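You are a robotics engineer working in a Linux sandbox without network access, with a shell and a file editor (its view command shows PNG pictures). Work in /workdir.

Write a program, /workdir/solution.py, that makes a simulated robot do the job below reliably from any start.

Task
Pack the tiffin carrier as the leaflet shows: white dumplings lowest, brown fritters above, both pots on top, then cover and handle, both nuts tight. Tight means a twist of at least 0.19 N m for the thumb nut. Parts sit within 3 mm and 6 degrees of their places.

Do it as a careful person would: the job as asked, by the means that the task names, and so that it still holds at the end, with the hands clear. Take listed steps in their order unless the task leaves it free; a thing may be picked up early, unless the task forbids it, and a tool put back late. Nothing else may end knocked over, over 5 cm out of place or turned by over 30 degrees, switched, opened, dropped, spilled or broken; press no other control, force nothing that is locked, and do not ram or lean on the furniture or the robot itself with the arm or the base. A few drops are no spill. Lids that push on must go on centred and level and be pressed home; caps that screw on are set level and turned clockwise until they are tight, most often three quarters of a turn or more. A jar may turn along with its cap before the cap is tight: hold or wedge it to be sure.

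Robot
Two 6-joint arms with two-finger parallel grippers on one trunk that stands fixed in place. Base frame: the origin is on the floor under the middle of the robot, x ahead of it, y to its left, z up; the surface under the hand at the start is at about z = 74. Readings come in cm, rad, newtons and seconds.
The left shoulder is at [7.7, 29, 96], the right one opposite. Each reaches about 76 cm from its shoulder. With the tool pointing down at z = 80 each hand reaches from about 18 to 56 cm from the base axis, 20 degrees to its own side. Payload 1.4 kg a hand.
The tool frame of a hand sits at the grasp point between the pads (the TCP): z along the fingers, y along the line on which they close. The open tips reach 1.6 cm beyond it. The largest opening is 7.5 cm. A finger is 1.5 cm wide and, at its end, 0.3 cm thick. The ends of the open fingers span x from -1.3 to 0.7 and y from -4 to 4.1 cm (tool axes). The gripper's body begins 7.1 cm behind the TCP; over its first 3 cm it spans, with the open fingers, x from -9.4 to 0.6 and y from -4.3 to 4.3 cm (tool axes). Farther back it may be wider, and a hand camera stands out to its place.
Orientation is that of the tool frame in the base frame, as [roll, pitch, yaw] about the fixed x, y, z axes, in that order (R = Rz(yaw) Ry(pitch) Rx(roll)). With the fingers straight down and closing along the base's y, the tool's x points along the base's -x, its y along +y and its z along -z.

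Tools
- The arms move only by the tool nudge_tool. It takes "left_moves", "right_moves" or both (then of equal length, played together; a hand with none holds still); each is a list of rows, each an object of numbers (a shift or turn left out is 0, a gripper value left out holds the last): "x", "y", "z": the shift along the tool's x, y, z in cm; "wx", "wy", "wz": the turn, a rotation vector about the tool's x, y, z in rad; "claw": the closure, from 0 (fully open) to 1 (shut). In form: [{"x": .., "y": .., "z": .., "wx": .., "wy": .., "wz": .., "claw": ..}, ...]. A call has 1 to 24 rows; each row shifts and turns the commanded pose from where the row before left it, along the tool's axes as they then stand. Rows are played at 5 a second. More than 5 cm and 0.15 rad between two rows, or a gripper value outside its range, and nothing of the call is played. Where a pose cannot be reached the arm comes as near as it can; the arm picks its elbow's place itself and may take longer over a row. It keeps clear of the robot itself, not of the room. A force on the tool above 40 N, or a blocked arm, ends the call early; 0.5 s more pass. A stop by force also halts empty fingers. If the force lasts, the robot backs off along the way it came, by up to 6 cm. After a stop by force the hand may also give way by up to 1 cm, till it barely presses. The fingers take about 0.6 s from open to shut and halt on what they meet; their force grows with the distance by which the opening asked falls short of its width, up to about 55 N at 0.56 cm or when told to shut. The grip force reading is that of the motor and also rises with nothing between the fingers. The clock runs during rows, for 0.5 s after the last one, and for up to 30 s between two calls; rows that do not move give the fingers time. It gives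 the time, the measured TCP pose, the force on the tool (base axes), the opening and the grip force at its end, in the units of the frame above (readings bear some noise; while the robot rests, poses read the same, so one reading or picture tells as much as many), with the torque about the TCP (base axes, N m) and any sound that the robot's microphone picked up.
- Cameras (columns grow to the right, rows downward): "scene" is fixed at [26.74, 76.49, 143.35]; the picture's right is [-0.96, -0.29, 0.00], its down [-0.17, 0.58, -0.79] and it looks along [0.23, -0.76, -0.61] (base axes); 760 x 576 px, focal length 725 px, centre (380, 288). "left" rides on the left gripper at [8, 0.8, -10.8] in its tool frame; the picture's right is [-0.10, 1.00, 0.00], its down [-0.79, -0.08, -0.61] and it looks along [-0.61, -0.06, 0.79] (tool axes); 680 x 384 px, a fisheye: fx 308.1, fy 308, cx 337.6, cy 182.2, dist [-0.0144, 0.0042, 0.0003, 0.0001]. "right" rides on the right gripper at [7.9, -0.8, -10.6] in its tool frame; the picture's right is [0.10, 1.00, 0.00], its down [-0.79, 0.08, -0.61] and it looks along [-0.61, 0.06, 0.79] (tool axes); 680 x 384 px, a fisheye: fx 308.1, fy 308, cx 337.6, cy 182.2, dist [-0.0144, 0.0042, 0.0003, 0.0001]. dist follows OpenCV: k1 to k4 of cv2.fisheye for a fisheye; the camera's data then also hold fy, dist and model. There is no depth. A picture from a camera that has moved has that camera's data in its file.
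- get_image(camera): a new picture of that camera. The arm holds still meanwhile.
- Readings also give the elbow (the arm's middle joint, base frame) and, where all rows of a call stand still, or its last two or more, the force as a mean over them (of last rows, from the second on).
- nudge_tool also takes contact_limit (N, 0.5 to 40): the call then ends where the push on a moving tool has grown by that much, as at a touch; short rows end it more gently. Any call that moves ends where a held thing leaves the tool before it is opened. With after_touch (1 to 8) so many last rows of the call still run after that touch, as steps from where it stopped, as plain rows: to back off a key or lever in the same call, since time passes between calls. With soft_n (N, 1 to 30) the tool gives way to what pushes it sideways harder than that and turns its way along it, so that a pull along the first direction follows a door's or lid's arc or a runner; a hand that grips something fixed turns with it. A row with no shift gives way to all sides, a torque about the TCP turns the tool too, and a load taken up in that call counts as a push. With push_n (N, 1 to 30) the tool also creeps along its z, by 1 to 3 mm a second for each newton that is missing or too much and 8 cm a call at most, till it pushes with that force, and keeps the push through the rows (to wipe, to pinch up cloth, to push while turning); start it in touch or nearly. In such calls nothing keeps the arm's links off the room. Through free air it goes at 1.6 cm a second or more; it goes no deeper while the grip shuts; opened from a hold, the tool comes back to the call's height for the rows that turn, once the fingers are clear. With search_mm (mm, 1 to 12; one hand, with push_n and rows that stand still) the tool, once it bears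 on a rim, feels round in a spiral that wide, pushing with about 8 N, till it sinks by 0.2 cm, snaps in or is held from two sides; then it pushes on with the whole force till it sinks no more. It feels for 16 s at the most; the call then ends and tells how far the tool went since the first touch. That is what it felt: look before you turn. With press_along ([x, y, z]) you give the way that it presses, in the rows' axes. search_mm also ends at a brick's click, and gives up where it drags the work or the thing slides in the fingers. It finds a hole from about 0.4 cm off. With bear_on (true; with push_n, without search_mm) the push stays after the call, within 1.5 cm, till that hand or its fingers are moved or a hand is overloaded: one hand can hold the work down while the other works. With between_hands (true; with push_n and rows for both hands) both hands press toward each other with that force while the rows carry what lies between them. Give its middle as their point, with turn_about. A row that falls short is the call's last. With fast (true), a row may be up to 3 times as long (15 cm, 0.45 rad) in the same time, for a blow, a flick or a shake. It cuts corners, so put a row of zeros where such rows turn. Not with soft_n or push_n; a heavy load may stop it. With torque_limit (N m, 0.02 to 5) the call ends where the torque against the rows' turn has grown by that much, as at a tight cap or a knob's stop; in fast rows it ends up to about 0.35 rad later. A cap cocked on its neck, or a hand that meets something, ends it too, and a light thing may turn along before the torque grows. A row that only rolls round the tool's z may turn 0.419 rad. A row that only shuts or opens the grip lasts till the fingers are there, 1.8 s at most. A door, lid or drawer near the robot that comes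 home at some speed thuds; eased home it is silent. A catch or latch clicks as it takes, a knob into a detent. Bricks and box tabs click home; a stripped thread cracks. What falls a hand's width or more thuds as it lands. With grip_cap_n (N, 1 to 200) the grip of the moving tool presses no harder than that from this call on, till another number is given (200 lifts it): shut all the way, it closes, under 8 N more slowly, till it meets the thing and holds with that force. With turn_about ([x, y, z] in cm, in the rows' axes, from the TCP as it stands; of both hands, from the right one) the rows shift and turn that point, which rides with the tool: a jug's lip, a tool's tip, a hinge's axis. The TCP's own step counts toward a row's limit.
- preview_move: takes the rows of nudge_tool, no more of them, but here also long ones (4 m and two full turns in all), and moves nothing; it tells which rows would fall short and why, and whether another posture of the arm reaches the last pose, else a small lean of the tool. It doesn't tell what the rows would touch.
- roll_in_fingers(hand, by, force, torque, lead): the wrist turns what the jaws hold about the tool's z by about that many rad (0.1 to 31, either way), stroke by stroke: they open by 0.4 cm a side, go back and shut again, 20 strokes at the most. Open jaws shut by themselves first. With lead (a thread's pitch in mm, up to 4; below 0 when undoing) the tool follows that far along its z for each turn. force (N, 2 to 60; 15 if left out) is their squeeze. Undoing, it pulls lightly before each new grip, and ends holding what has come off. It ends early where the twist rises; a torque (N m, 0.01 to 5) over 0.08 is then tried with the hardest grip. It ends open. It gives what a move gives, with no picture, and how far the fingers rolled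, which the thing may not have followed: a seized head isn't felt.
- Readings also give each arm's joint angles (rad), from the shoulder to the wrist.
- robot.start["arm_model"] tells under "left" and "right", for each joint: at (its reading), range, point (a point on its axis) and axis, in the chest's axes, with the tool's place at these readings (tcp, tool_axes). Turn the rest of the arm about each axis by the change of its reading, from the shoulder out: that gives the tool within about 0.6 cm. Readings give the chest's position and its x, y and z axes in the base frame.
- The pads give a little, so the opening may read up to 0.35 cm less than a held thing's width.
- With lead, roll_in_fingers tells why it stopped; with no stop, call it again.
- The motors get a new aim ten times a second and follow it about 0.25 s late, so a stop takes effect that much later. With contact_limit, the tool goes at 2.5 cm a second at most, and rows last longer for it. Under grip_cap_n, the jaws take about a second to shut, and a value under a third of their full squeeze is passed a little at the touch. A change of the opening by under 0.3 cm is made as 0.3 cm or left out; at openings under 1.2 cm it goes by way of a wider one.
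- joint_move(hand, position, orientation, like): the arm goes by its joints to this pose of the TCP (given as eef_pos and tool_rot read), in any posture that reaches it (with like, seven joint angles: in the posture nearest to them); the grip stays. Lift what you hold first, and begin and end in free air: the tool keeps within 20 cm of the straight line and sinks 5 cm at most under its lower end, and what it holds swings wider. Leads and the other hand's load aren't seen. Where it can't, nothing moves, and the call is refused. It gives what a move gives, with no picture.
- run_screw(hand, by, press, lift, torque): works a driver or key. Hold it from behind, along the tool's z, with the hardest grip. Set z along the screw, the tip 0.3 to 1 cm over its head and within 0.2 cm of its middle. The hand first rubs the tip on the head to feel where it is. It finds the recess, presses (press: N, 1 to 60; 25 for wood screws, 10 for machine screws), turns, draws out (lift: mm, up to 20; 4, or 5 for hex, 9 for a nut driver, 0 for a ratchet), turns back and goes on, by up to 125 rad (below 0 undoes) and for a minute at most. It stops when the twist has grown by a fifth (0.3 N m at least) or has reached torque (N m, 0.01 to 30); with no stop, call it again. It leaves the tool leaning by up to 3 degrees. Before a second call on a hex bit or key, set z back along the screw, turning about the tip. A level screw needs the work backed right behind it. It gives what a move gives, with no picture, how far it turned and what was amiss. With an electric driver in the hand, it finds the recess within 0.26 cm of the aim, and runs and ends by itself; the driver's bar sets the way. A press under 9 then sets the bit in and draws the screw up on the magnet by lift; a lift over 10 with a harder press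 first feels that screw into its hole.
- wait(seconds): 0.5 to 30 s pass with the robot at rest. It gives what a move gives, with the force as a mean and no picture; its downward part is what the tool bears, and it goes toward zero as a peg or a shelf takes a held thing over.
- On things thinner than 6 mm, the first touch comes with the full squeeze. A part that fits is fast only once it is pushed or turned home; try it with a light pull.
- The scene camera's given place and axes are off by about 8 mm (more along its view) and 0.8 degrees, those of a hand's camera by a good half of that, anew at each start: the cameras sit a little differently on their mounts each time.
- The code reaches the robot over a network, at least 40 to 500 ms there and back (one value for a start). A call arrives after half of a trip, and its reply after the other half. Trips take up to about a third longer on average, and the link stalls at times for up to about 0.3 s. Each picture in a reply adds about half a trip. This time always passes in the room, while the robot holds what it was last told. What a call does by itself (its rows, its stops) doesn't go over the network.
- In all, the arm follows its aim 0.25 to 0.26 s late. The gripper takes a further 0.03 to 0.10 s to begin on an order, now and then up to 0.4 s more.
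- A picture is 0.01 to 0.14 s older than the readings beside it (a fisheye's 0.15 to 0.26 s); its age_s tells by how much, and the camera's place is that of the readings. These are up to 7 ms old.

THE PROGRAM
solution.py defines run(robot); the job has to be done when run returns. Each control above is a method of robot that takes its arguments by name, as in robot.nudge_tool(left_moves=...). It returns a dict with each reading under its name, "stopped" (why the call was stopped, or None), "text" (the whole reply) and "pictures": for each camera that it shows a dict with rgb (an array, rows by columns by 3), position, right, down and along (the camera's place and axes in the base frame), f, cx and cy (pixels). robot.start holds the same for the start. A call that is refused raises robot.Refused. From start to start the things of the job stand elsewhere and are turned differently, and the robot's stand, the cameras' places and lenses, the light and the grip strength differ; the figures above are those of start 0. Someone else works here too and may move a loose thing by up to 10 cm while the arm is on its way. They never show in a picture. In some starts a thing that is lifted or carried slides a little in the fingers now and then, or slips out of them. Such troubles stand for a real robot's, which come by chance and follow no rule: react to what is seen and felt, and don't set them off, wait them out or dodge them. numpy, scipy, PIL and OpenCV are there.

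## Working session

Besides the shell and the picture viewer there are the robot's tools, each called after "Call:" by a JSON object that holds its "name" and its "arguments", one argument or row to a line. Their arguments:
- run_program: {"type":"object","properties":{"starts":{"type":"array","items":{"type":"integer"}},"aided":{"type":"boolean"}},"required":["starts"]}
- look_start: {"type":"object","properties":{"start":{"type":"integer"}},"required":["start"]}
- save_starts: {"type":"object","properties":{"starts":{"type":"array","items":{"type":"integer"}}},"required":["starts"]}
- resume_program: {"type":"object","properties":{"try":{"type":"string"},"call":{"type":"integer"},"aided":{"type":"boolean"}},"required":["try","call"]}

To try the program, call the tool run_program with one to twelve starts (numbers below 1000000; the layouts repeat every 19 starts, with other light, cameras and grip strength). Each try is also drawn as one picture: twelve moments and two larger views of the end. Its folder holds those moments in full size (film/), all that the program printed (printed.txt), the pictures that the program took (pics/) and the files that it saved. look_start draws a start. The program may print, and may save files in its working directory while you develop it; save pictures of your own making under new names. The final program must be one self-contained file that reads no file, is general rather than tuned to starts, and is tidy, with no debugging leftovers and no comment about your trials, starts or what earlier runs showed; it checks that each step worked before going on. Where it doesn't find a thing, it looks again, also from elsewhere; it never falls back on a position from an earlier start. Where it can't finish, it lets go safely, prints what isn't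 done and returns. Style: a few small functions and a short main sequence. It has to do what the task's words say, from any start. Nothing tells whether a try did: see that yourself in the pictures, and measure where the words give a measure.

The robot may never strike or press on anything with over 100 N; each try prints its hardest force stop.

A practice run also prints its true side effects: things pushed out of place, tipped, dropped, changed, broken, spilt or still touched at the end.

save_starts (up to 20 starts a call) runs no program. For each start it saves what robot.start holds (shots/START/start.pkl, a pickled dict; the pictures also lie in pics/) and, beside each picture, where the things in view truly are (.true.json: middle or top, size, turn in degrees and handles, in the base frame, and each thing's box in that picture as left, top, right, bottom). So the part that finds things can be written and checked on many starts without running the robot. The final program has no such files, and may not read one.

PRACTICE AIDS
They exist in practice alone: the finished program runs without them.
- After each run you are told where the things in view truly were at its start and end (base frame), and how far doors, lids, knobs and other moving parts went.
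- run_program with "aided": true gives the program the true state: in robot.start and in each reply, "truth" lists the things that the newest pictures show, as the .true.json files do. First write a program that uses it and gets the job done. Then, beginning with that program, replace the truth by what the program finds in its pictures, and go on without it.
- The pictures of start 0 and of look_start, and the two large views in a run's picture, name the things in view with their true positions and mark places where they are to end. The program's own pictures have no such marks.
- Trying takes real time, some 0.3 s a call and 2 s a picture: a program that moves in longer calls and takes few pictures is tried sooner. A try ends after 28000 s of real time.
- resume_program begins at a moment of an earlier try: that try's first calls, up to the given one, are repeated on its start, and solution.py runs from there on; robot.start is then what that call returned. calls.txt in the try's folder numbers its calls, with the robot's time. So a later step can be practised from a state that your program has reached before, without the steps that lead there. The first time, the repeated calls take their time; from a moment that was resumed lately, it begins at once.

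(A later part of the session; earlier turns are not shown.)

```bash
cd /workdir; cat src/m_main.py src/z_exp.py; cat tmp/mk.sh tmp/dev.py tmp/vs.py tmp/ed.py; cat tmp/x20.py; ls tmp | tr '\n' ' '
```

```text
# ---------------------------------------------------------------- the job

STEPS = [("finding the parts", survey),
         ("the lowest tier", stack, FOUR, 0.8), ("the dumplings", fill, DUMPLING),
         ("the middle tier", stack, FOUR, 5.4), ("the fritters", fill, FRITTER),
         ("the top tier", stack, TWO, 10.0), ("the pots", fill, POT),
         ("the cover", stack, COVER, 14.65), ("the handle", stack, HANDLE, 15.37), ("the nuts", fasten)]


def free_hands(scene):
    """Sets down what the hands hold, and lifts them clear."""
    for arm in sorted(scene.arms, key=lambda arm: bool(scene.held(arm))):
        arm.rest()
        part = scene.held(arm)
        if part and gripped(arm, part.kind) and depth_on_rods(scene, part) < 0.8:
            with suppress(Trouble):
                arm.line(moved(arm.T, np.clip(96 - arm.T[2, 3], 0, 2) * UP))
            put_away(scene, part)
            continue
        if part:
            part.put(part.T)
        arm.bear(0)
        arm.open(min(arm.width + 1.2, 7.5))
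        with suppress(Trouble):
            arm.line(moved(arm.T, np.clip(99 - arm.T[2, 3], 0, 4.5) * UP))


def recover(scene, attempt):
    """Frees the hands and looks for everything anew, each time from somewhat different places."""
    free_hands(scene)
    scene.aside = (0, 0, 4, -4)[attempt % 4] if scene.carrier else (0, 5, -5)[attempt % 3]
    if scene.carrier:
        views = tour(scene, OVERVIEW)
        find_carrier(scene, views)
        take_stock(scene, views)


def persist(scene, name, action, *details):
    """Tries a step until it has worked; tells whether it has."""
    for attempt in range(8):
        try:
            if attempt:
                recover(scene, attempt)
            action(scene, *details)
            return True
        except scene.troubles as trouble:
            print(f"Trouble with {name}: {trouble}.")
    return False


def withdraw(scene):
    free_hands(scene)
    for arm in scene.arms:
        park(scene, arm)


def run(robot):
    scene, steps = Scene(robot), list(STEPS)
    while steps and persist(scene, *steps[0]):
        checkpoint(scene, len(STEPS) - len(steps) + 1)  #D
        steps.pop(0)
    persist(scene, "taking the hands away", withdraw)
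    print("Not done: " + ", ".join(step[0] for step in steps) + "." if steps else "The carrier is packed.")


import pickle, sys, os, time, traceback
np.set_printoptions(precision=2,suppress=True,linewidth=200)
RESUME=None; PROBE=None; LAST=99
class Spy:
    def __init__(s,robot,n=0): s.r=robot; s.start=robot.start; s.Refused=robot.Refused; s.n=n; s.cmd={}; s.prev=robot.start; s.tr=open('trace.txt','w'); s.last=[]; s.t=0
    def __getattr__(s,k):
        def f(**kw):
            try: r=getattr(s.r,k)(**kw)
            except s.Refused as e: s.n+=1; print('   REFUSED',s.n,k,str(e)[:200]); raise
            s.n+=1; s.last=r.get('truth') or []; s.t=r.get('t',s.t)
            if k=='nudge_tool':
                for side in ('left','right'):
                    if side+'_moves' in kw:
                        C=s.cmd.get(side); C=read_pose(s.prev if 'left_eef_pos' in s.prev else r,side) if C is None else C
                        for w in kw[side+'_moves']: C=C@step(np.array([w.get(a,0.) for a in('x','y','z','wx','wy','wz')]))
                        if r.get('stopped'): C=read_pose(r,side)
                        s.cmd[side]=C; P=read_pose(r,side)
                        print(s.n,r['t'],'/'.join(sys._getframe(i).f_code.co_name for i in (2,3,4)),side[0],len(kw[side+'_moves']),P[:3,3],'lag',P[:3,3]-C[:3,3],np.degrees(rotvec(P[:3,:3]@C[:3,:3].T)).round(1),'F',r[side+'_wrist_force'],'M',r[side+'_ft_torque'],'w',r[side+'_gripper_width'],r[side+'_finger_force'],file=s.tr,flush=True)
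            if k=='joint_move':
                side=kw['hand']; C=pose(kw['position'],Rotation.from_euler('xyz',kw['orientation']).as_matrix()); s.cmd[side]=C; P=read_pose(r,side)
                print(s.n,r['t'],'anchor',side[0],P[:3,3],'lag',P[:3,3]-C[:3,3],np.degrees(rotvec(P[:3,:3]@C[:3,:3].T)).round(1),file=s.tr,flush=True)
            if 'left_eef_pos' in r: s.prev=r
            for l in r.get('text','').split('\n'):
                if l and not l.startswith(('t:','left_','right_','chest','right joints','left joints')) and k!='get_image': print('   TEXT',s.n,l[:260])
            return r
        return f
_look=Arm.look
def look(A):
    v=_look(A); tag=sys._getframe(1).f_code.co_name; R=A.robot
    with open('views.pkl','ab') as f: pickle.dump(dict(n=R.n,side=A.side,bent=v.bent,opening=v.opening,chain=dict(A.chain.__dict__),tag=tag,truth=R.last,things=[(t.kind.name,t.T) for t in SC[0].things]),f)
    if tag!='tour': print('snap',R.n,R.t,tag,A.side[0],A.T[:3,3].round(1),A.width,*[f"{t['name'][:4]}{t['name'][-2:]}{t['centre']}y{t['yaw']:.0f}t{t['tilt']}".replace(' ','') for t in R.last if norm(np.array(t['centre'])-A.T[:3,3])<11 and not (tag in('study_rods','turn_nut') and t['name'][:4] in('rice','unni','chut'))])
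    return v
Arm.look=look; SC=[]
KINDS={k.name:k for k in (CARRIER,FOUR,TWO,COVER,HANDLE,DUMPLING,FRITTER,POT,NUT)}
def dump(scene):
    T=scene.things; code=lambda h: None if h is None else h.side if isinstance(h,Arm) else T.index(h)
    return dict(things=[(t.kind.name,t.local,code(t.holder)) for t in T],floor=scene.floor,leaflet=scene.leaflet,
                arms=[dict(side=A.side,aimed=A.aimed,swing=A.swing,q=A.q,width=A.width,chain=dict(A.chain.__dict__)) for A in scene.arms])
def load(D,robot):
    sc=_Scene.__new__(_Scene); arms=[]
    for d in D['arms']:
        A=Arm.__new__(Arm); A.__dict__.update(d); A.chain=Chain.__new__(Chain); A.chain.__dict__.update(d['chain']); A.robot=robot; A.balks=[]; arms.append(A)
    sc.arms=sc.left,sc.right=tuple(arms); sc.floor,sc.leaflet,sc.aside,sc.troubles=D['floor'],D['leaflet'],0,(Trouble,robot.Refused)
    sc.things=[Thing(KINDS[n],T) for n,T,h in D['things']]
    for t,(n,T,h) in zip(sc.things,D['things']): t.holder=None if h is None else getattr(sc,h) if isinstance(h,str) else sc.things[h]
    sc.carrier=[t for t in sc.things if t.kind is CARRIER][0]; return sc
def checkpoint(scene,k):
    R=scene.left.robot; R.wait(seconds=.5); k+=DONE[0]
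    pickle.dump(dump(scene)|dict(n=R.n,k=k),open(f'ck{k}.pkl','wb')); print(f'==== step {k} done, call {R.n} t {R.t} cpu {time.process_time():.0f} wall {time.time()-T0:.0f}')
    if k==1: print('things',[(t.kind.name[:5],t.T[:3,3].round(1).tolist(),round(tilt(t.T))) for t in scene.things])
_Scene=Scene; _run=run; DONE=[0]; _persist=persist
def persist(scene,name,action,*d):
    def act(*a):
        try: action(*a)
        except Trouble as e: print('   from','/'.join(f.name for f in traceback.extract_tb(e.__traceback__)[1:]),'call',scene.left.robot.n); raise
    return _persist(scene,name,act,*d)
def run(robot):
    global Scene,T0
    so=sys.stdout; sys.stdout=open('out.txt','w',buffering=1); T0=time.time()
    try:
        if RESUME:
            D=pickle.load(open('/workdir/runs/'+RESUME,'rb')); spy=Spy(robot,D['n']); sc=load(D,spy); DONE[0]=D['k']
            for A in sc.arms: A.take(robot.start); spy.cmd[A.side]=A.chain.fk(A.aimed)
        else: spy=Spy(robot); sc=_Scene(spy)
        STEPS[:]=STEPS[DONE[0]:LAST]+([('probe',PROBE)] if PROBE else [])
        SC.append(sc); Scene=lambda r:sc; _run(spy)
    except Exception: traceback.print_exc(file=sys.stdout)
    sys.stdout.close(); sys.stdout=so
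    L=open('out.txt').read().split('\n'); print(sum(l.startswith('Trouble') for l in L),'troubles;',L[-2][:150])
#!/bin/bash
cd /workdir; cat src/[a-y]_*.py src/z_exp.py ${1:+tmp/$1.py} > solution.py; python3 -m py_compile solution.py; rm -rf __pycache__; python3 -m pyflakes solution.py 2>/dev/null | head
import sys,pickle,json,glob,os,time
for _f in sorted(glob.glob('/workdir/src/[a-y]_*.py')): exec(compile(open(_f).read(),_f,'exec'))
from scipy.optimize import least_squares
np.set_printoptions(precision=2,suppress=True,linewidth=160)
def truth(s):
    T={}
    for c in ['scene','left','right']:
        for t in json.load(open(f'/workdir/shots/{s%19}/pics/000_{c}.true.json'))['things']:
            T[(t['name'],tuple(t['centre']))]=t
    return list(T.values())
def start(s): return pickle.load(open(f'/workdir/shots/{s}/start.pkl','rb'))
def circ(r,n=48,z=0):
    a=np.linspace(0,2*np.pi,n,endpoint=False); return np.c_[r*np.cos(a),r*np.sin(a),np.full(n,z)]
def dots(m,uv,col=(0,255,255),s=1,o=(0,0),r=0):
    for u in np.atleast_2d(uv):
        if np.isfinite(u).all() and abs(u).max()<5000: cv2.circle(m,(int(round((u[0]-o[0]+.5)*s-.5)),int(round((u[1]-o[1]+.5)*s-.5))),r,col,-1)
def sheet(t,cols,name='tmp/sheet.png'):
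    h=max(a.shape[0] for a in t); w=max(a.shape[1] for a in t)
    t=[cv2.copyMakeBorder(a if a.ndim==3 else cv2.cvtColor(a,cv2.COLOR_GRAY2BGR),0,h-a.shape[0],0,w-a.shape[1],0) for a in t]
    while len(t)%cols: t.append(t[0]*0)
    cv2.imwrite('/workdir/'+name,np.vstack([np.hstack(t[i:i+cols]) for i in range(0,len(t),cols)]))
def label(m,s): cv2.putText(m,str(s),(4,16),0,.55,(0,255,255),1); return m
def oldviews(run,s,chains=None):
    log=pickle.load(open(run+'/log.pkl','rb')); st=start(s)
    chains=chains or {k:Chain(st,k) for k in('left','right')}; V=[]; last={}
    for l in log:
        if l['cam']=='scene': continue
        c=chains[l['side']]; q=c.ik(l['T'],l['q']); q=l['q'] if q is None else q
        b=q+c.sag(q); b[0]-=np.clip(q[0]-last.get(l['side'],c.at[0]),-c.PLAY,c.PLAY); last[l['side']]=q[0]
        v=View(l['pic'],c,b,l['width']); v.log=l; V.append(v)
    return chains,V
def retone(v):
    lab = cv2.cvtColor(cv2.GaussianBlur(v.rgb.astype(np.float32) / 255, (0, 0), 0.6), cv2.COLOR_RGB2Lab)
    v.tones = np.dstack([lab[..., 0], 1.5 * cv2.GaussianBlur(lab[..., 1:], (0, 0), 0.6)])
    if not hasattr(v.chain,'level'): v.chain.level=np.eye(4)
    v.chain.mass,v.chain.centre=0,np.zeros(3)
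    v.mask=v.clear(); return v
def ortho(v,T,w,h,res,grid=1.0,g=0.8):
    a,b=np.meshgrid(np.arange(-w/2,w/2,res),np.arange(h/2,-h/2,-res))
    px=v.pixel(apply(T,np.stack([a,b,0*a],-1))).astype(np.float32)
    m=cv2.remap((255*(v.rgb[...,::-1]/255.)**g).astype(np.uint8),px,None,cv2.INTER_CUBIC)
    if grid:
      for x in np.arange(-int(w/2),w/2,grid):
        for y in np.arange(-int(h/2),h/2,grid): cv2.circle(m,(int(round((x+w/2)/res)),int(round((h/2-y)/res))),1 if (x%5 or y%5) else 2,(0,0,255),-1)
    return m
def views(run):
    out=[]; chains={}
    for d in pickle.load(open(run+'/views.pkl','rb')):
        v=View.__new__(View); v.__dict__.update(d)
        if v.side not in chains: c=chains[v.side]=Chain.__new__(Chain); c.__dict__.update(d['chain'])
        v.chain=chains[v.side]; out.append(retone(v))
    return out
def bgr(v,g=0.8): return np.ascontiguousarray((255*(v.rgb[...,::-1]/255.)**g).astype(np.uint8))
SURV=[0,2,3,5,6,8,11,12,13,14,16,18]
def survey_views(s,run='042'):
    st,raw=pickle.load(open(f'/workdir/runs/{run}_start{s}/survey.pkl','rb'))
    ch={k:Chain(st,k) for k in('left','right')}; V=[]
    for r in raw: v=View(r['pic'],ch[r['side']],r['bent'],r['opening']); v.side=r['side']; v.truth=r['truth']; V.append(v)
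    return ch,V
def calibrated(s):
    ch,V=survey_views(s); E,S,P=pickle.load(open(f'/workdir/tmp/cal/{s}.pkl','rb'))
    for k in ch: ch[k].errors=E[k]; ch[k].level=E.get('level',np.eye(4))
    for v,x in zip(V,S): v.slack=x; v.update()
    return ch,V,P
def all_truth(s,V):
    T={(t['name'],tuple(t['centre'])):t for t in truth(s)}
    for v in V:
        for t in v.truth:
            if not any(k[0]==t['name'] and norm(np.array(k[1])-t['centre'])<.5 for k in T): T[(t['name'],tuple(t['centre']))]=t
    return list(T.values())
KINDS={k.name:k for k in (CARRIER,FOUR,TWO,COVER,HANDLE,DUMPLING,FRITTER,POT,NUT)}
_REC={}
def records(run):
    if run not in _REC:
        R=_REC[run]={}; f=open(f'/workdir/runs/{run}/views.pkl','rb')
        while True:
            try: d=pickle.load(f); R[d['n']]=d
            except EOFError: break
    return _REC[run]
def view(run,n):
    d=records(run)[n]; c=Chain.__new__(Chain); c.__dict__.update(d['chain']); P=sorted([f[:-4] for f in glob.glob(f'/workdir/runs/{run}/pics/*.png') if '/000_' not in f],key=lambda f:int(f.split('/')[-1].split('_')[0])); N=sorted(records(run)); p=P[N.index(n)-len(N)]; assert p.endswith(d['side'])
    pic=json.load(open(p+'.json')); pic['rgb']=np.ascontiguousarray(cv2.imread(p+'.png')[...,::-1])
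    v=View(pic,c,d['bent'],d['opening']); v.n,v.tag,v.side,v.truth=n,d['tag'],d['side'],d['truth']; v.things=[Thing(KINDS[k],T) for k,T in d['things']]; return v
def overlay(v,things=None,s=1,near=16):
    m=cv2.resize(bgr(v),None,fx=s,fy=s,interpolation=cv2.INTER_CUBIC)
    for t in (v.things if things is None else things):
        if things is not None or norm(t.T[:2,3]-v.hand[:2,3])<near:
            o=t.kind.outline(apply(inv(t.T),v.T[:3,3])); dots(m,v.pixel(apply(t.T,o[:,:3])),s=s,r=int(s>1))
    return label(np.ascontiguousarray(m[::-1,::-1]),f'{v.n} {v.tag} {v.side}')
def ck(run,k): return pickle.load(open(f'/workdir/runs/{run}/ck{k}.pkl','rb'))
exec(open('/workdir/tmp/dev.py').read())
t=[]
for a in sys.argv[1:]:
    if ':' in a:
        run,ns=a.split(':'); run=run.replace('_','_start')
        t+=[overlay(view(run,int(n.rstrip('p'))),[] if n.endswith('p') else None) for n in ns.split(',')]
sheet(t,2)
import sys
def sub(f,a,b):
    p='/workdir/src/'+f; s=open(p).read()
    assert s.count(a)==1,(f,s.count(a),a[:60]); open(p,'w').write(s.replace(a,b))
def func(f,name,new,indent=''):
    """replace a whole function"""
    p='/workdir/src/'+f; L=open(p).read().split('\n')
    i=[k for k,l in enumerate(L) if l.startswith(indent+'def '+name+'(')]; assert len(i)==1,(f,name,i); i=i[0]; j=i+1
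    while j<len(L) and (not L[j].strip() or L[j].startswith(indent+' ')): j+=1
    while not L[j-1].strip(): j-=1
    if not new.strip():
        while j<len(L) and not L[j].strip(): j+=1
        L[i:j]=[]
    else: L[i:j]=new.strip('\n').split('\n')
    open(p,'w').write('\n'.join(L))
def probe(scene):
    """tighten further in small steps, then undo, reading the torque"""
    for x in (ROD,-ROD):
        study_rods(scene); nut=nut_at(scene,x); axis=np.r_[nut.T[:2,3],scene.carrier.T[2,3]+LUG]
        hand=lambda heading,lean: pose(axis,yawed(heading))@pose([0.2,0,0])@round_grip(0.7,lean)
        arm,lean,low,high=max([(arm,lean,*sweep(scene,arm,lambda h:hand(h,lean),nut,0.7)) for arm in scene.arms for lean in range(40,73,8)],key=lambda o:o[3]-o[2])
        h0=high-4 if x>0 else low+4; sg=-1 if x>0 else 1
        travel(scene,arm,moved(hand(h0,lean),3*UP)); arm.open(JAWS)
        T,share=search(nut_outline,nut.T,[arm.look()],[0.3,0.3,0.3,0.5,0.5,0.1]); print('nut',T[:3,3]-axis,share)
        if share>.45: axis[:2]=T[:2,3]
        lower(arm,hand(h0,lean)); arm.shut(200); T=arm.T; arm.look(); r=arm.robot.wait(seconds=.5); s=arm.side
        print('PROBE',s,sg,lean,'M0',r[s+'_ft_torque'],r[s+'_finger_force'])
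        for a in range(3,min(62,int(high-low-4)),3):
            arm.line(round_about(axis,sg*a)@T); r0=arm.reply; r=arm.robot.wait(seconds=.5); arm.take(r)
            print('P',a,round(sg*wrap(bearing(arm.T[:3,2])-bearing(T[:3,2])),1),arm.T[:3,3]-(round_about(axis,sg*a)@T)[:3,3],r[s+'_wrist_force'],r[s+'_ft_torque'],np.degrees(arm.lag).round(1),wrench(arm,axis+UP))
            if a%12==0: arm.look()
            if abs(r[s+'_ft_torque'][2])>.9: break
        arm.open(JAWS); arm.line(moved(arm.T,3.5*UP))
def wrench(A,p):
    T,P,X=A.chain.links(A.q); tau=A.lag*Chain.STIFFNESS; p=p+T[:3,3]-A.T[:3,3]
    J=np.c_[np.cross(X,p-P)@T[:3,1]/100,X@UP][4:]
    return np.linalg.solve(J,tau[4:]).round(3)
PROBE=probe
ba.py ba2.py ba3.py cal cal0.pkl dev.py e.py e1.py e2.py e3.py ed.py err0.pkl f1.txt f2.txt fake.py gazes.pkl leaf.png lib.py meas.py mk.py mk.sh nuts.png o1.txt o2.txt picks.pkl sc0.png sc1.png sc2.png sc3.png sc4.png sheet.png sheet.py t1.py t10.py t11.py t12.py t13.py t14.py t15.py t16.py t17.py t18.py t19.py t2.py t20.py t21.py t22.py t23.py t24.py t25.py t26.py t27.py t28.py t29.py t3.py t30.py t31.py t32.py t33.py t34.py t35.py t36.py t37.py t38.py t39.py t4.py t40.py t41.py t42.py t43.py t44.py t45.py t46.py t47.py t48.py t49.py t5.py t50.py t51.py t52.py t53.py t54.py t55.py t56.py t57.py t6.py t7.py t8.py t9.py tune.py vs.py vz.py x10.py x11.py x12.py x13.py x14.py x15.py x16.py x17.py x20.py x5.py x6.py x7.py x8.py x9.py 
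```

View /workdir/start0/pics/000_scene.png

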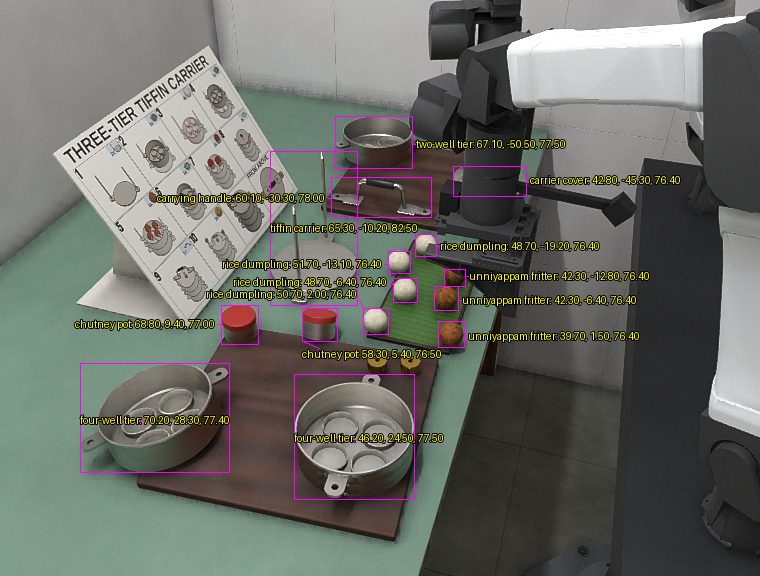

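```bash
cd /workdir; cat tmp/t57.py; echo ------; cat tmp/fake.py; ls runs/044_start4 | head -30
```

```text
exec(open('/workdir/tmp/dev.py').read())
G=pickle.load(open('tmp/gazes.pkl','rb'))
def ball(r,c=1.65):
    def f(eye):
        sight = eye - [0, 0, c]; slant = r / norm(sight)
        R = Rotation.align_vectors([sight], [UP])[0].as_matrix()
        o = ring(r * np.sqrt(1 - slant ** 2), r * slant, n=40)
        return np.c_[o[:, :3] @ R.T + [0, 0, c], o[:, 3:6] @ R.T, o[:, 6]]
    return f
res={}; rows=[]
for run,n,k,kind,Tt,inside in G:
    if kind=='pot': continue
    v=view(run,n); K=KINDS[k]; eye=apply(inv(Tt),v.T[:3,3]); Y=yawed(bearing(-eye))
    for _,p,tl in inside:
        w=WELLS[K][norm(WELLS[K][:,:2]-p[:2]).argmin()]; el=np.degrees(np.arcsin(unit(eye-p)[2]))
        for r,low in ((1.77,-9),(1.77,1.2),(1.77,1.65),(1.75,1.2),(1.8,1.2),(1.73,1.4)):
            B=ball(r)
            def outline(e):
                o=B(e); return o[in_sight(o[:,:3]+w,e+w,7,0,4.7,True)&(o[:,2]>low)]
            T,sh=fit(outline,Tt@pose(w),[v],[.3,.3,.01,.1,.1,.1],(6,4,3,2,2))
            e=(apply(inv(Tt),T[:3,3])-p)@Y
            res.setdefault((r,low),[]).append((*e[:2],el,support(outline,T,[v]),kind=='dumpling',(w@Y)[0]<0))
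            if (r,low)==(1.75,1.2) and norm(e[:2])>.25: print(run,n,w[:2],e[:2],round(el),round(sh,2))
for k,a in res.items():
    a=np.array(a); r=norm(a[:,:2])
    print(k,len(a),a[:,:2].mean(0),a[:,:2].std(0),'>.2',(r>.2).mean().round(2),'>.3',(r>.3).mean().round(2),'| flat',a[a[:,2]<45,0].mean().round(2),a[a[:,2]<45,0].std().round(2),'steep',a[a[:,2]>45,0].mean().round(2),a[a[:,2]>45,0].std().round(2),'near',a[a[:,5]==1,0].mean().round(2),'frit',a[a[:,4]==0,0].mean().round(2),'support',np.percentile(a[:,3],[0,2,10,50]))
------
# planner test without physics or vision
exec(open('/workdir/tmp/dev.py').read())
import traceback
class Fake:
    class Refused(Exception): pass
    def __init__(s,st): s.start=st; s.n=0; s.rows=0
WORST=[9,'']
def fake_play(A,angles,pace,**o):
    A.robot.n+=1
    if 'torque_limit' in o:
        nut=min(SC.on(SC.carrier,NUT),key=lambda t:norm(t.T[:3,3]-A.T[:3,3])); nut.n=getattr(nut,'n',0)+1
        if nut.n>3: raise Trouble('torque')
    A.q=angles[-1]+A.chain.droop(angles[-1]); A.swing=A.q[0]; A.aimed=angles[-1]
Arm.play=fake_play; Arm.anchor=lambda A:None; Arm.rest=lambda A:None
def _open(A,w): A.width=w
def _shut(A,f):
    t=min(SC.things,key=lambda t:norm(t.cloud-A.T[:3,3]).min()+3*(t.holder is SC.carrier and t.kind is not NUT)+3*(t is SC.carrier)); A.width=t.kind.width
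Arm.open=_open; Arm.shut=_shut; Arm.look=lambda A:None
Arm.settle=lambda A,T,*a,**k:A.line(T)
_push=Arm.push; Arm.push=lambda A,f:0
refit=lambda *a,**k:None
def check_hold(arm,part): pass
sight_rods=lambda *a,**k:True
def size_up(kind,guess,views): return EX[0].T,1
EX=[0]; _examine=examine
def examine(scene,part): EX[0]=part; _examine(scene,part)
def look_in(scene,tier,kind): gaze(scene,tier)
by_lugs=lambda shape,T,views,span:search(shape,T,views,0)
def search(shape,guess,views,spread,**k):
    if shape is nut_outline: return guess,1
    return guess,float(any(t.kind.outline is shape and norm(t.T[:3,3]-guess[:3,3])<.5 for t in SC.things))
checkpoint=lambda sc,k:print('== step',k,'cpu',round(time.process_time()-T0),'calls',sc.left.robot.n)
KINDS={k.name:k for k in (CARRIER,FOUR,TWO,COVER,HANDLE,DUMPLING,FRITTER,POT,NUT)}
def ck_scene(run,k):
    global SC
    D=ck(run,k); s=int(run.split('start')[1]); SC=sc=Scene(Fake(start(s%19)))
    for A,d in zip(sc.arms,D['arms']): A.chain.__dict__.update(d['chain']); A.q,A.aimed,A.swing=d['q'],d['aimed'],d['swing']
    sc.floor,sc.leaflet=D['floor'],D['leaflet']; sc.things=[Thing(KINDS[n],T) for n,T,h in D['things']]
    for t,(n,T,h) in zip(sc.things,D['things']): t.holder=None if h is None else sc.things[h]
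    sc.carrier=sc.things[0]; return sc
def fake_scene(s):
    global SC
    if s not in SURV: return ck_scene(f'043_start{s}',1)
    st=start(s); SC=sc=Scene(Fake(st))
    if os.path.exists(f'tmp/cal/{s}.pkl'):
        E,S,P=pickle.load(open(f'/workdir/tmp/cal/{s}.pkl','rb'))
        for A in sc.arms: A.chain.errors=E[A.side]; A.chain.level=E.get('level',np.eye(4))
        sc.leaflet=P[cKDTree(P).query(P,5)[0][:,-1]<2][::3]
    th,sc.floor=pickle.load(open(f'tmp/cal/{s}_things.pkl','rb'))
    sc.things=[Thing(KINDS[n],T) for n,T in th]; sc.carrier=c=sc.things[0]
    c.put(pose([*c.T[:2,3],TABLE],yawed(wrap(bearing(c.T[:3,0])+90,180)-90)))
    return sc
if __name__=='__main__' and len(sys.argv)>1:
  for s in eval(sys.argv[1]):
    print('######## layout',s); T0=time.process_time(); sc=fake_scene(s)
    for k,(name,action,*d) in enumerate(STEPS[1:]):
        try: action(sc,*d); checkpoint(sc,name)
        except Trouble as e:
            print('TROUBLE',name,e,'/'.join(f.name for f in traceback.extract_tb(e.__traceback__)[1:])); break
calls.txt
ck1.pkl
ck2.pkl
ck3.pkl
ck4.pkl
ck5.pkl
ck6.pkl
ck7.pkl
ck8.pkl
film
film.png
out.txt
pics
printed.txt
solution.py
trace.txt
views.pkl
```

```bash
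cd /workdir; for s in 4 7; do echo == $s; awk '/step 8 done/{f=1} f' runs/044_start$s/out.txt | cut -c1-260; done; echo; grep -n "step 7 done" -A22 runs/044_start7/out.txt | cut -c1-250
```

```text
== 4
==== step 8 done, call 1359 t 1891.6 cpu 165 wall 2182
snap 1363 1894.8 study_rods r [ 45.9 -16.2  93.3] 2.86 two-er[51.4,-15.3,86.3]y-79t0 carrer[51.4,-15.2,89.8]y-80t0
   rods by [ 0.02 -0.02  0.    0.    0.01 -0.16] 0.88 65
   seated? handle [-0.09 -0.05  0.71  0.26  0.79  0.04] 0.3
  bring handle [ 49.24 -38.92  75.04] right 0.9 [59  3] [inf inf] [0.1 0.7] meet inf
snap 1370 1904.4 pick r [ 48.4 -37.8  86. ] 3.86 carrle[48.8,-38.9,78.0]y-1t0
   refit handle [ 49.35 -38.92  75.05] by [ 0.1   0.01  0.02  0.29 -0.19 -0.38] 0.7
snap 1380 1914.0 check_hold r [ 48.5 -38.8  83.5] 1.5 carrle[48.7,-38.9,81.6]y-1t1
   hold handle 1.5 [ 49.23 -38.81  78.43] 2.0 by [ 0.04  0.06 -0.21  0.63  1.58  0.42] 0.53
snap 1386 1925.6 check_hold r [ 42.5 -26.5  97.8] 1.5 carrle[42.0,-25.7,96.1]y99t1
   hold handle 1.5 [ 42.32 -25.65  92.71] 1.5 by [ 0.02  0.07 -0.13  1.09  0.74  0.9 ] 0.56
   rods by [ 0.25  0.17  0.    0.   -0.    0.4 ] 0.73 30
snap 1393 1934.1 check_hold r [ 52.1 -16.3  97.4] 1.5 carrer[51.4,-15.2,89.8]y-80t0 carrle[51.6,-15.5,95.6]y99t3
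   hold handle 1.5 [ 52.02 -15.2   92.31] 1.1 by [ 0.08 -0.03 -0.02 -0.51 -0.61  0.04] 0.54
Traceback (most recent call last):
  File "solution.py", line 2005, in run
    SC.append(sc); Scene=lambda r:sc; _run(spy)
                                      ~~~~^^^^^
  File "solution.py", line 1933, in run
    while steps and persist(scene, *steps[0]):
                    ~~~~~~~^^^^^^^^^^^^^^^^^^
  File "solution.py", line 1995, in persist
    return _persist(scene,name,act,*d)
  File "solution.py", line 1918, in persist
    action(scene, *details)
    ~~~~~~^^^^^^^^^^^^^^^^^
  File "solution.py", line 1993, in act
    try: action(*a)
         ~~~~~~^^^^
  File "solution.py", line 1648, in stack
    thread(scene, bring(scene, nearest_loose(scene, kind), place_costs), seat)
    ~~~~~~^^^^^^^^^^^^^^^^^^^^^^^^^^^^^^^^^^^^^^^^^^^^^^^^^^^^^^^^^^^^^^^^^^^^
  File "solution.py", line 1577, in thread
    sight_rods(scene, check_hold(arm, part), [0.25 if attempt else 0.1], part)
    ~~~~~~~~~~^^^^^^^^^^^^^^^^^^^^^^^^^^^^^^^^^^^^^^^^^^^^^^^^^^^^^^^^^^^^^^^^
  File "solution.py", line 1334, in sight_rods
    T, share = search(lambda eye: bare_rods(scene, eye, list(others)), carrier.T, [view],
               ~~~~~~^^^^^^^^^^^^^^^^^^^^^^^^^^^^^^^^^^^^^^^^^^^^^^^^^^^^^^^^^^^^^^^^^^^^
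  File "solution.py", line 424, in search
    found.append(fit(shape, guess, views, spread, (12, 8, 5, 3, 2, 2), start))
                 ~~~^^^^^^^^^^^^^^^^^^^^^^^^^^^^^^^^^^^^^^^^^^^^^^^^^^^^^^^^^
  File "solution.py", line 411, in fit
    offset, strength, J = map(np.concatenate, zip(*(trace(shape, T, view, reach) for view in views)))
                                              ~~~^^^^^^^^^^^^^^^^^^^^^^^^^^^^^^^^^^^^^^^^^^^^^^^^^^^
  File "solution.py", line 411, in <genexpr>
    offset, strength, J = map(np.concatenate, zip(*(trace(shape, T, view, reach) for view in views)))
                                                    ~~~~~^^^^^^^^^^^^^^^^^^^^^^^
  File "solution.py", line 398, in trace
    at, normal, offset, strength = edges(view, points, o[:, 3:6] @ T[:3, :3].T, o[:, 6], reach)
                                   ~~~~~^^^^^^^^^^^^^^^^^^^^^^^^^^^^^^^^^^^^^^^^^^^^^^^^^^^^^^^
  File "solution.py", line 383, in edges
    profile = sum(sample(view.tones, line + k * along[:, None]) for k in (-1, 0, 1)) / 3
              ~~~^^^^^^^^^^^^^^^^^^^^^^^^^^^^^^^^^^^^^^^^^^^^^^^^^^^^^^^^^^^^^^^^^^^
  File "solution.py", line 383, in <genexpr>
    profile = sum(sample(view.tones, line + k * along[:, None]) for k in (-1, 0, 1)) / 3
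                  ~~~~~~^^^^^^^^^^^^^^^^^^^^^^^^^^^^^^^^^^^^^^^
  File "solution.py", line 371, in sample
    return cv2.remap(image, flat, None, cv2.INTER_LINEAR).reshape(pixel.shape[:-1] + image.shape[2:])
           ~~~~~~~~~^^^^^^^^^^^^^^^^^^^^^^^^^^^^^^^^^^^^^
cv2.error: OpenCV(4.12.0) /io/opencv/modules/imgproc/src/imgwarp.cpp:1703: error: (-215:Assertion failed) !_map1.empty() in function 'remap'

== 7
==== step 8 done, call 893 t 1418.5 cpu 85 wall 1607
snap 897 1422.3 study_rods r [ 45.2 -12.5  93.3] 2.94 two-er[51.8,-12.8,86.3]y88t0 carrer[51.8,-12.8,89.8]y88t0
   rods by [-0.03  0.01  0.    0.   -0.   -0.14] 0.87 69
   seated? handle [-0.08  0.03  0.9  -0.07 -1.58  0.06] 0.34
  bring handle [ 48.53 -31.34  75.29] right 0.9 [64  3] [inf 1.4] [0.1 0.6] meet inf
snap 905 1434.7 pick r [ 47.1 -30.7  86.1] 3.84 carrle[49.3,-31.6,78.0]y2t0
   refit handle [ 48.52 -31.36  75.24] by [-0.01 -0.02 -0.06  0.76  0.1  -0.5 ] 0.72
snap 914 1445.5 check_hold r [ 47.9 -31.5  83.7] 1.5 carrle[49.3,-31.7,81.5]y2t2
   hold handle 1.5 [ 48.74 -31.32  78.67] 1.8 by [ 0.28  0.1  -0.14  1.05 -1.72  0.78] 0.5
snap 920 1459.4 check_hold r [ 42.3 -24.5  97.9] 1.5 carrle[43.3,-23.6,95.8]y87t1
   hold handle 1.5 [ 42.28 -23.66  92.73] 1.5 by [ 0.04  0.16 -0.13  1.1   0.93  1.93] 0.56
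   rods by [ 0.05  0.09 -0.   -0.    0.    0.21] 0.7 30
snap 927 1469.4 check_hold r [ 51.1 -13.5  96.9] 1.5 two-er[51.8,-12.8,86.3]y88t0 carrer[51.8,-12.8,89.8]y88t0 carrle[52.1,-12.8,94.7]y85t1
   hold handle 1.5 [ 51.1  -12.59  91.73] 0.8 by [ 0.03  0.02 -0.03  0.28  0.4   0.18] 0.48
Traceback (most recent call last):
  File "solution.py", line 2005, in run
    SC.append(sc); Scene=lambda r:sc; _run(spy)
                                      ~~~~^^^^^
  File "solution.py", line 1933, in run
    while steps and persist(scene, *steps[0]):
                    ~~~~~~~^^^^^^^^^^^^^^^^^^
  File "solution.py", line 1995, in persist
    return _persist(scene,name,act,*d)
  File "solution.py", line 1918, in persist
    action(scene, *details)
    ~~~~~~^^^^^^^^^^^^^^^^^
  File "solution.py", line 1993, in act
    try: action(*a)
         ~~~~~~^^^^
  File "solution.py", line 1648, in stack
    thread(scene, bring(scene, nearest_loose(scene, kind), place_costs), seat)
    ~~~~~~^^^^^^^^^^^^^^^^^^^^^^^^^^^^^^^^^^^^^^^^^^^^^^^^^^^^^^^^^^^^^^^^^^^^
  File "solution.py", line 1577, in thread
    sight_rods(scene, check_hold(arm, part), [0.25 if attempt else 0.1], part)
    ~~~~~~~~~~^^^^^^^^^^^^^^^^^^^^^^^^^^^^^^^^^^^^^^^^^^^^^^^^^^^^^^^^^^^^^^^^
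  File "solution.py", line 1334, in sight_rods
    T, share = search(lambda eye: bare_rods(scene, eye, list(others)), carrier.T, [view],
               ~~~~~~^^^^^^^^^^^^^^^^^^^^^^^^^^^^^^^^^^^^^^^^^^^^^^^^^^^^^^^^^^^^^^^^^^^^
  File "solution.py", line 424, in search
    found.append(fit(shape, guess, views, spread, (12, 8, 5, 3, 2, 2), start))
                 ~~~^^^^^^^^^^^^^^^^^^^^^^^^^^^^^^^^^^^^^^^^^^^^^^^^^^^^^^^^^
  File "solution.py", line 411, in fit
    offset, strength, J = map(np.concatenate, zip(*(trace(shape, T, view, reach) for view in views)))
                                              ~~~^^^^^^^^^^^^^^^^^^^^^^^^^^^^^^^^^^^^^^^^^^^^^^^^^^^
  File "solution.py", line 411, in <genexpr>
    offset, strength, J = map(np.concatenate, zip(*(trace(shape, T, view, reach) for view in views)))
                                                    ~~~~~^^^^^^^^^^^^^^^^^^^^^^^
  File "solution.py", line 398, in trace
    at, normal, offset, strength = edges(view, points, o[:, 3:6] @ T[:3, :3].T, o[:, 6], reach)
                                   ~~~~~^^^^^^^^^^^^^^^^^^^^^^^^^^^^^^^^^^^^^^^^^^^^^^^^^^^^^^^
  File "solution.py", line 383, in edges
    profile = sum(sample(view.tones, line + k * along[:, None]) for k in (-1, 0, 1)) / 3
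              ~~~^^^^^^^^^^^^^^^^^^^^^^^^^^^^^^^^^^^^^^^^^^^^^^^^^^^^^^^^^^^^^^^^^^^
  File "solution.py", line 383, in <genexpr>
    profile = sum(sample(view.tones, line + k * along[:, None]) for k in (-1, 0, 1)) / 3
                  ~~~~~~^^^^^^^^^^^^^^^^^^^^^^^^^^^^^^^^^^^^^^^
  File "solution.py", line 371, in sample
    return cv2.remap(image, flat, None, cv2.INTER_LINEAR).reshape(pixel.shape[:-1] + image.shape[2:])
           ~~~~~~~~~^^^^^^^^^^^^^^^^^^^^^^^^^^^^^^^^^^^^^
cv2.error: OpenCV(4.12.0) /io/opencv/modules/imgproc/src/imgwarp.cpp:1703: error: (-215:Assertion failed) !_map1.empty() in function 'remap'


362:==== step 7 done, call 846 t 1346.8 cpu 83 wall 1539
363-snap 850 1351.5 study_rods r [ 45.2 -12.5  93.3] 7.47 two-er[51.8,-12.8,86.3]y88t0
364-   rods by [-0.03 -0.01  0.   -0.    0.   -0.11] 0.85 73
365-   seated? cover [ 0.21  0.06  1.36 -0.17  0.39 -3.69] 0.32
366-  bring cover [ 33.81 -43.27  74.85] right 0.6 [58  4] [inf inf] [0.1 0.3] meet inf
367-snap 857 1364.5 pick r [ 33.3 -42.1  83.7] 4.46 carrer[34.4,-43.5,76.4]y2t0
368-   refit cover [ 33.89 -43.23  74.82] by [ 0.09  0.04 -0.03 -0.05 -0.2   0.29] 0.93
369-snap 867 1375.8 check_hold r [ 33.7 -43.1  81.7] 2.05 carrer[34.2,-43.5,80.1]y2t0
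370-   hold cover 2.05 [ 33.73 -43.19  78.55] 0.4 by [ 0.02 -0.02 -0.03 -0.08 -0.14 -0.02] 0.88
371-snap 873 1386.6 check_hold r [ 56.  -25.9  95.3] 2.03 carrer[56.8,-26.1,93.5]y87t1
372-   hold cover 2.03 [ 56.13 -25.91  92.16] 0.8 by [-0.   -0.01 -0.01  0.04 -0.01  0.05] 0.87
373-   rods by [0.02 0.   0.   0.   0.   0.37] 0.92 24
374-snap 879 1394.9 check_hold r [ 51.  -12.8  94.9] 2.03 two-er[51.8,-12.8,86.3]y88t0 chutot[51.7,-16.2,86.2]y98t0 chutot[51.9,-9.5,86.2]y-161t0 carrer[51.8,-12.9,93.1]y88t1
375-   hold cover 2.03 [ 51.05 -12.73  91.8 ] 0.7 by [-0.    0.01  0.01 -0.15  0.13 -0.16] 0.84
376-   rods by [ 0.01 -0.    0.    0.    0.   -0.01] 0.55 12
377-   holes [[-8.37, 0.02, 0.25], [8.43, 0.01, 0.28]] lag [ 0.1 -0.6  0.1 -0.4 -0.1  0.3]
378-   holes [[-8.39, -0.05, -0.63], [8.41, -0.06, -0.59]] lag [ 0.  -0.5 -0.2  0.1 -0.3  0.2]
379-   holes [[-8.39, -0.05, -0.63], [8.41, -0.06, -0.59]] lag [ 0.  -0.5 -0.2  0.1 -0.3  0.2]
380-   holes [[-8.4, -0.04, -1.16], [8.4, -0.1, -1.15]] lag [ 0.  -0.1 -0.2  0.6 -0.3  0. ]
381-   holes [[-8.36, -0.11, -2.51], [8.44, -0.1, -2.47]] lag [ 0.   0.5 -0.   0.5 -0.2  0.1]
382-snap 892 1416.2 study_rods r [ 45.2 -12.6  93.3] 2.94 two-er[51.8,-12.8,86.3]y88t0 carrer[51.8,-12.8,89.8]y88t0
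383-   rods by [ 0.03  0.04  0.    0.    0.01 -0.3 ] 0.86 73
384-   seated? cover [ 0.02 -0.12 -0.22  0.51 -0.15  0.13] 0.87
```

```bash
cd /workdir; python3 tmp/vs.py 044_7:914,920,927,927p 044_4:1386,1393 && echo ok
```

```text
ok
```

View /workdir/tmp/sheet.png

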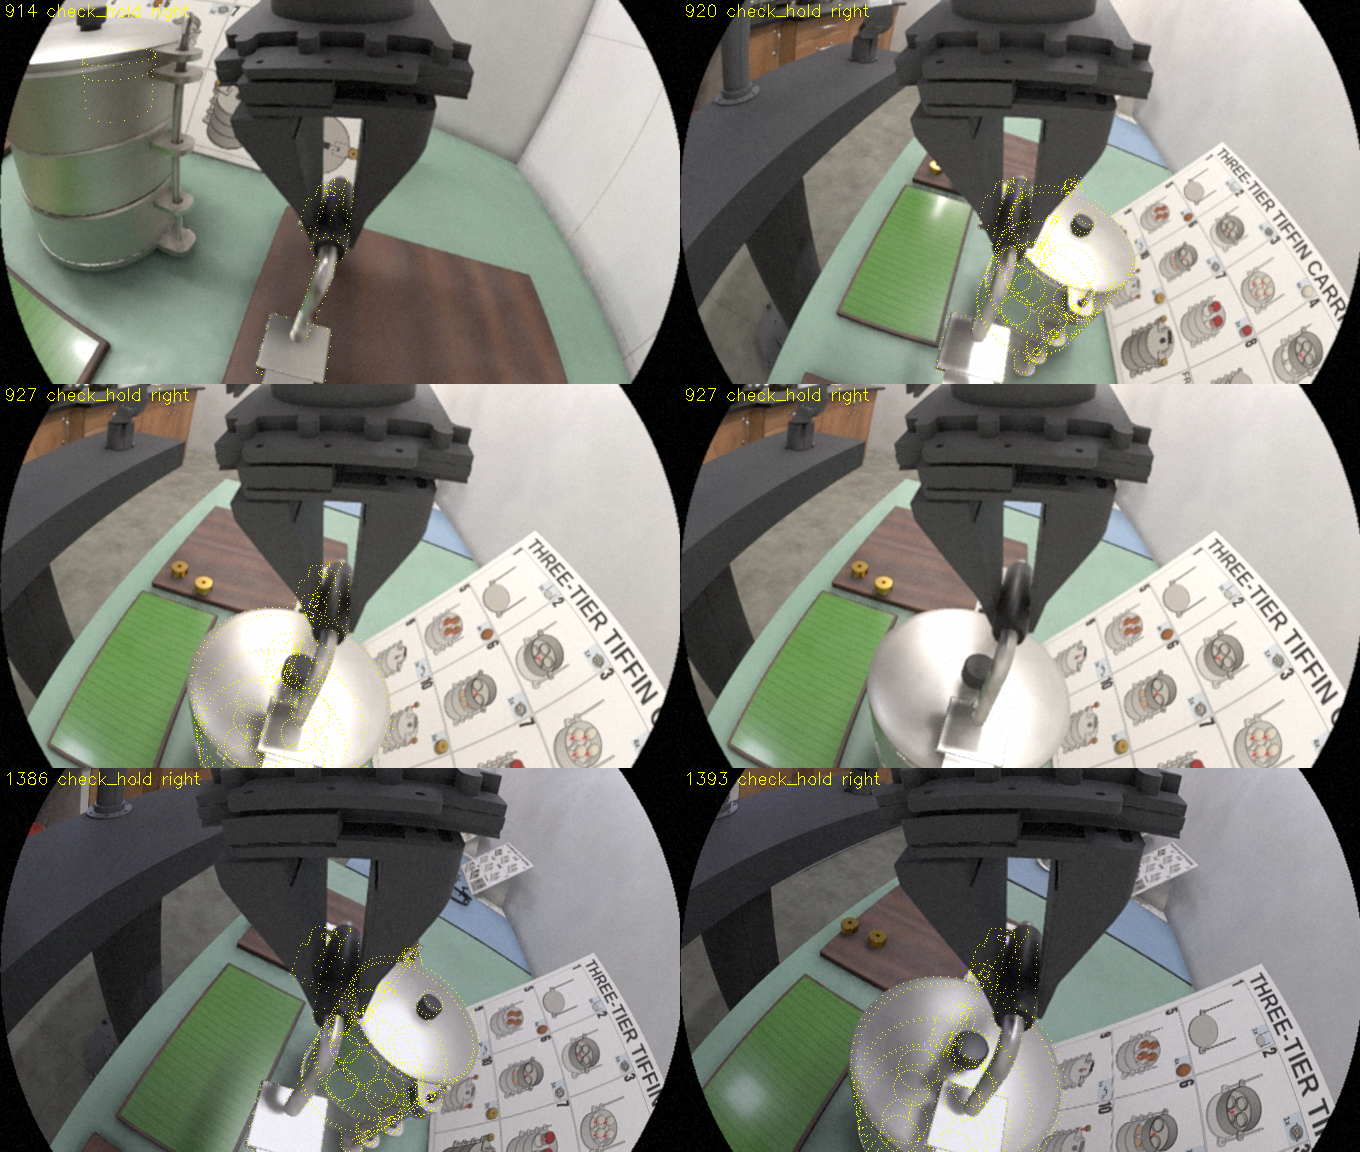

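```bash
cd /workdir; grep -n "^Trouble\|^====" runs/044_start13/out.txt | cut -c1-150; awk '/step 5 done/{f=1} f' runs/044_start13/out.txt | grep -v "holes\|seen" | head -42 | cut -c1-190
```

```text
31:==== step 1 done, call 100 t 174.8 cpu 31 wall 185
61:==== step 2 done, call 158 t 274.1 cpu 35 wall 307
95:Trouble with the dumplings: the fingers missed the dumpling.
148:Trouble with the dumplings: the fingers missed the dumpling.
256:==== step 3 done, call 589 t 882.7 cpu 98 wall 1054
281:==== step 4 done, call 650 t 971.5 cpu 101 wall 1158
355:==== step 5 done, call 820 t 1195.9 cpu 108 wall 1405
412:Trouble with the top tier: the two-well tier does not go onto the rods.
457:==== step 6 done, call 1020 t 1529.0 cpu 134 wall 1798
479:Trouble with the pots: stopped in row 3 (left hand): the held thing left the tool; the commanded pose is now the measured one.
501:Trouble with the pots: the fingers missed the pot.
523:Trouble with the pots: the fingers missed the pot.
544:Trouble with the pots: the fingers missed the pot.
566:Trouble with the pots: the fingers missed the pot.
588:Trouble with the pots: the fingers missed the pot.
610:Trouble with the pots: the fingers missed the pot.
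631:Trouble with the pots: the fingers missed the pot.
==== step 5 done, call 820 t 1195.9 cpu 108 wall 1405
snap 824 1200.1 study_rods r [48.1 -7.2 93.1] 7.49
   rods by [ 0.02  0.02 -0.    0.    0.01  0.07] 0.86 92
   seated? two-well tier [ -0.06  -0.06   4.14   1.57   1.12 -29.44] 0.34
  bring two-well tier [ 54.09 -42.62  75.04] right 0.6 [42  2] [inf 0.5] [0.2 0.3] meet inf
snap 831 1212.7 pick r [ 48.7 -38.2  84.9] 2.68 two-er[54.0,-43.2,77.5]y-82t0
   refit two-well tier [ 54.01 -42.62  75.15] by [-0.01 -0.08  0.11  0.39  0.32  0.38] 0.82
snap 843 1224.9 check_hold r [ 49.5 -37.4  83.4] 0.25 two-er[54.0,-43.2,81.4]y-82t0
   hold two-well tier 0.25 [ 53.96 -42.54  79.05] 0.3 by [-0.04 -0.1   0.05  0.09 -0.25 -0.31] 0.86
snap 848 1233.1 check_hold r [ 56.5 -14.2  96.8] 0.25 two-er[60.5,-20.5,94.7]y-89t0
   hold two-well tier 0.25 [ 60.3  -19.76  92.38] 0.2 by [ 0.    0.01  0.    0.04 -0.02 -0.09] 0.82
   rods by [-0.08 -0.09 -0.    0.   -0.   -0.01] 0.85 40
snap 855 1242.1 check_hold r [50.3 -1.3 93.1] 0.18 two-er[54.3,-7.6,90.7]y-92t1
   hold two-well tier 0.18 [54.17 -6.74 88.42] 0.9 by [-0.21  0.12 -0.28 -0.73  0.53 -6.41] 0.63
   rods by [ 0.1   0.02 -0.    0.    0.01 -0.13] 0.96 27
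snap 866 1266.1 check_hold r [49.5 -2.  93.3] 0.18 two-er[54.1,-7.8,91.0]y-86t1
   hold two-well tier 0.18 [53.98 -7.01 88.72] 0.2 by [ 0.01 -0.    0.01 -0.06 -0.1   0.02] 0.59
   rods by [-0.36  0.11  0.   -0.   -0.    0.25] 0.86 21
snap 879 1291.7 check_hold r [49.6 -1.6 93.2] 0.18 two-er[54.3,-7.4,90.9]y-85t1
   hold two-well tier 0.18 [54.01 -6.51 88.67] 0.4 by [-0.07 -0.18  0.02  0.14 -0.44 -0.17] 0.58
   rods by [ 0.37 -0.13 -0.    0.    0.01 -0.31] 0.7 17
snap 890 1315.5 check_hold r [49.7 -2.1 93.5] 0.18 two-er[54.3,-7.8,91.2]y-86t1
   hold two-well tier 0.18 [54.06 -7.19 88.84] 1.5 by [ 0.22  0.03 -0.08  0.91  0.96  4.09] 0.9
   rods by [-0.44  0.21 -0.   -0.   -0.    0.49] 0.8 19
   from stack/thread call 897
Trouble with the top tier: the two-well tier does not go onto the rods.
snap 909 1353.9 check_hold r [ 50.6 -33.3  83.7] 0.18 two-er[51.2,-40.8,81.4]y-121t0 carrle[49.7,-24.2,78.0]y-3t0
   hold two-well tier 0.18 [ 51.13 -40.09  79.05] 0.4 by [-0.01 -0.01 -0.02 -0.09  0.07  0.02] 0.83
snap 975 1463.4 study_rods r [48.4 -7.1 93.6] 7.49
   rods by [-0.   -0.13 -0.    0.    0.01 -0.08] 0.86 84
   seated? two-well tier [ -0.22  -0.15   4.27   1.41   0.14 -21.96] 0.41
  bring two-well tier [ 50.95 -40.09  75.09] right 0.5 [10  1] [inf 0.5] [0.1 0.3] meet inf
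snap 981 1472.3 pick r [ 47.5 -33.9  85.1] 2.59 two-er[50.9,-40.7,77.5]y-121t0
   refit two-well tier [ 50.92 -40.12  75.12] by [-0.04  0.    0.03 -0.48 -0.06  0.03] 0.79
snap 990 1481.8 check_hold r [ 48.7 -33.7  83. ] 0.34 two-er[51.4,-40.7,81.4]y-119t1 carrle[49.7,-24.2,78.0]y-3t0
   hold two-well tier 0.34 [ 51.38 -40.    78.96] 0.9 by [ 0.26 -0.15  0.12 -0.54  0.38  2.78] 0.85
snap 996 1490.6 check_hold r [ 55.  -15.5  96.4] 0.34 two-er[60.5,-20.5,94.7]y-90t0
   hold two-well tier 0.34 [ 60.31 -19.79  92.34] 0.2 by [-0.01 -0.02 -0.   -0.05  0.1  -0.08] 0.88
   rods by [ 0.01 -0.02 -0.   -0.    0.   -0.09] 0.87 60
snap 1002 1498.4 check_hold r [48.8 -2.8 92.9] 0.34 two-er[54.5,-7.7,91.0]y-90t0
   hold two-well tier 0.34 [54.12 -7.01 88.72] 0.4 by [ 0.    0.01  0.01 -0.02  0.01 -0.06] 0.89
   rods by [-0.01  0.    0.   -0.   -0.    0.01] 0.65 15
```

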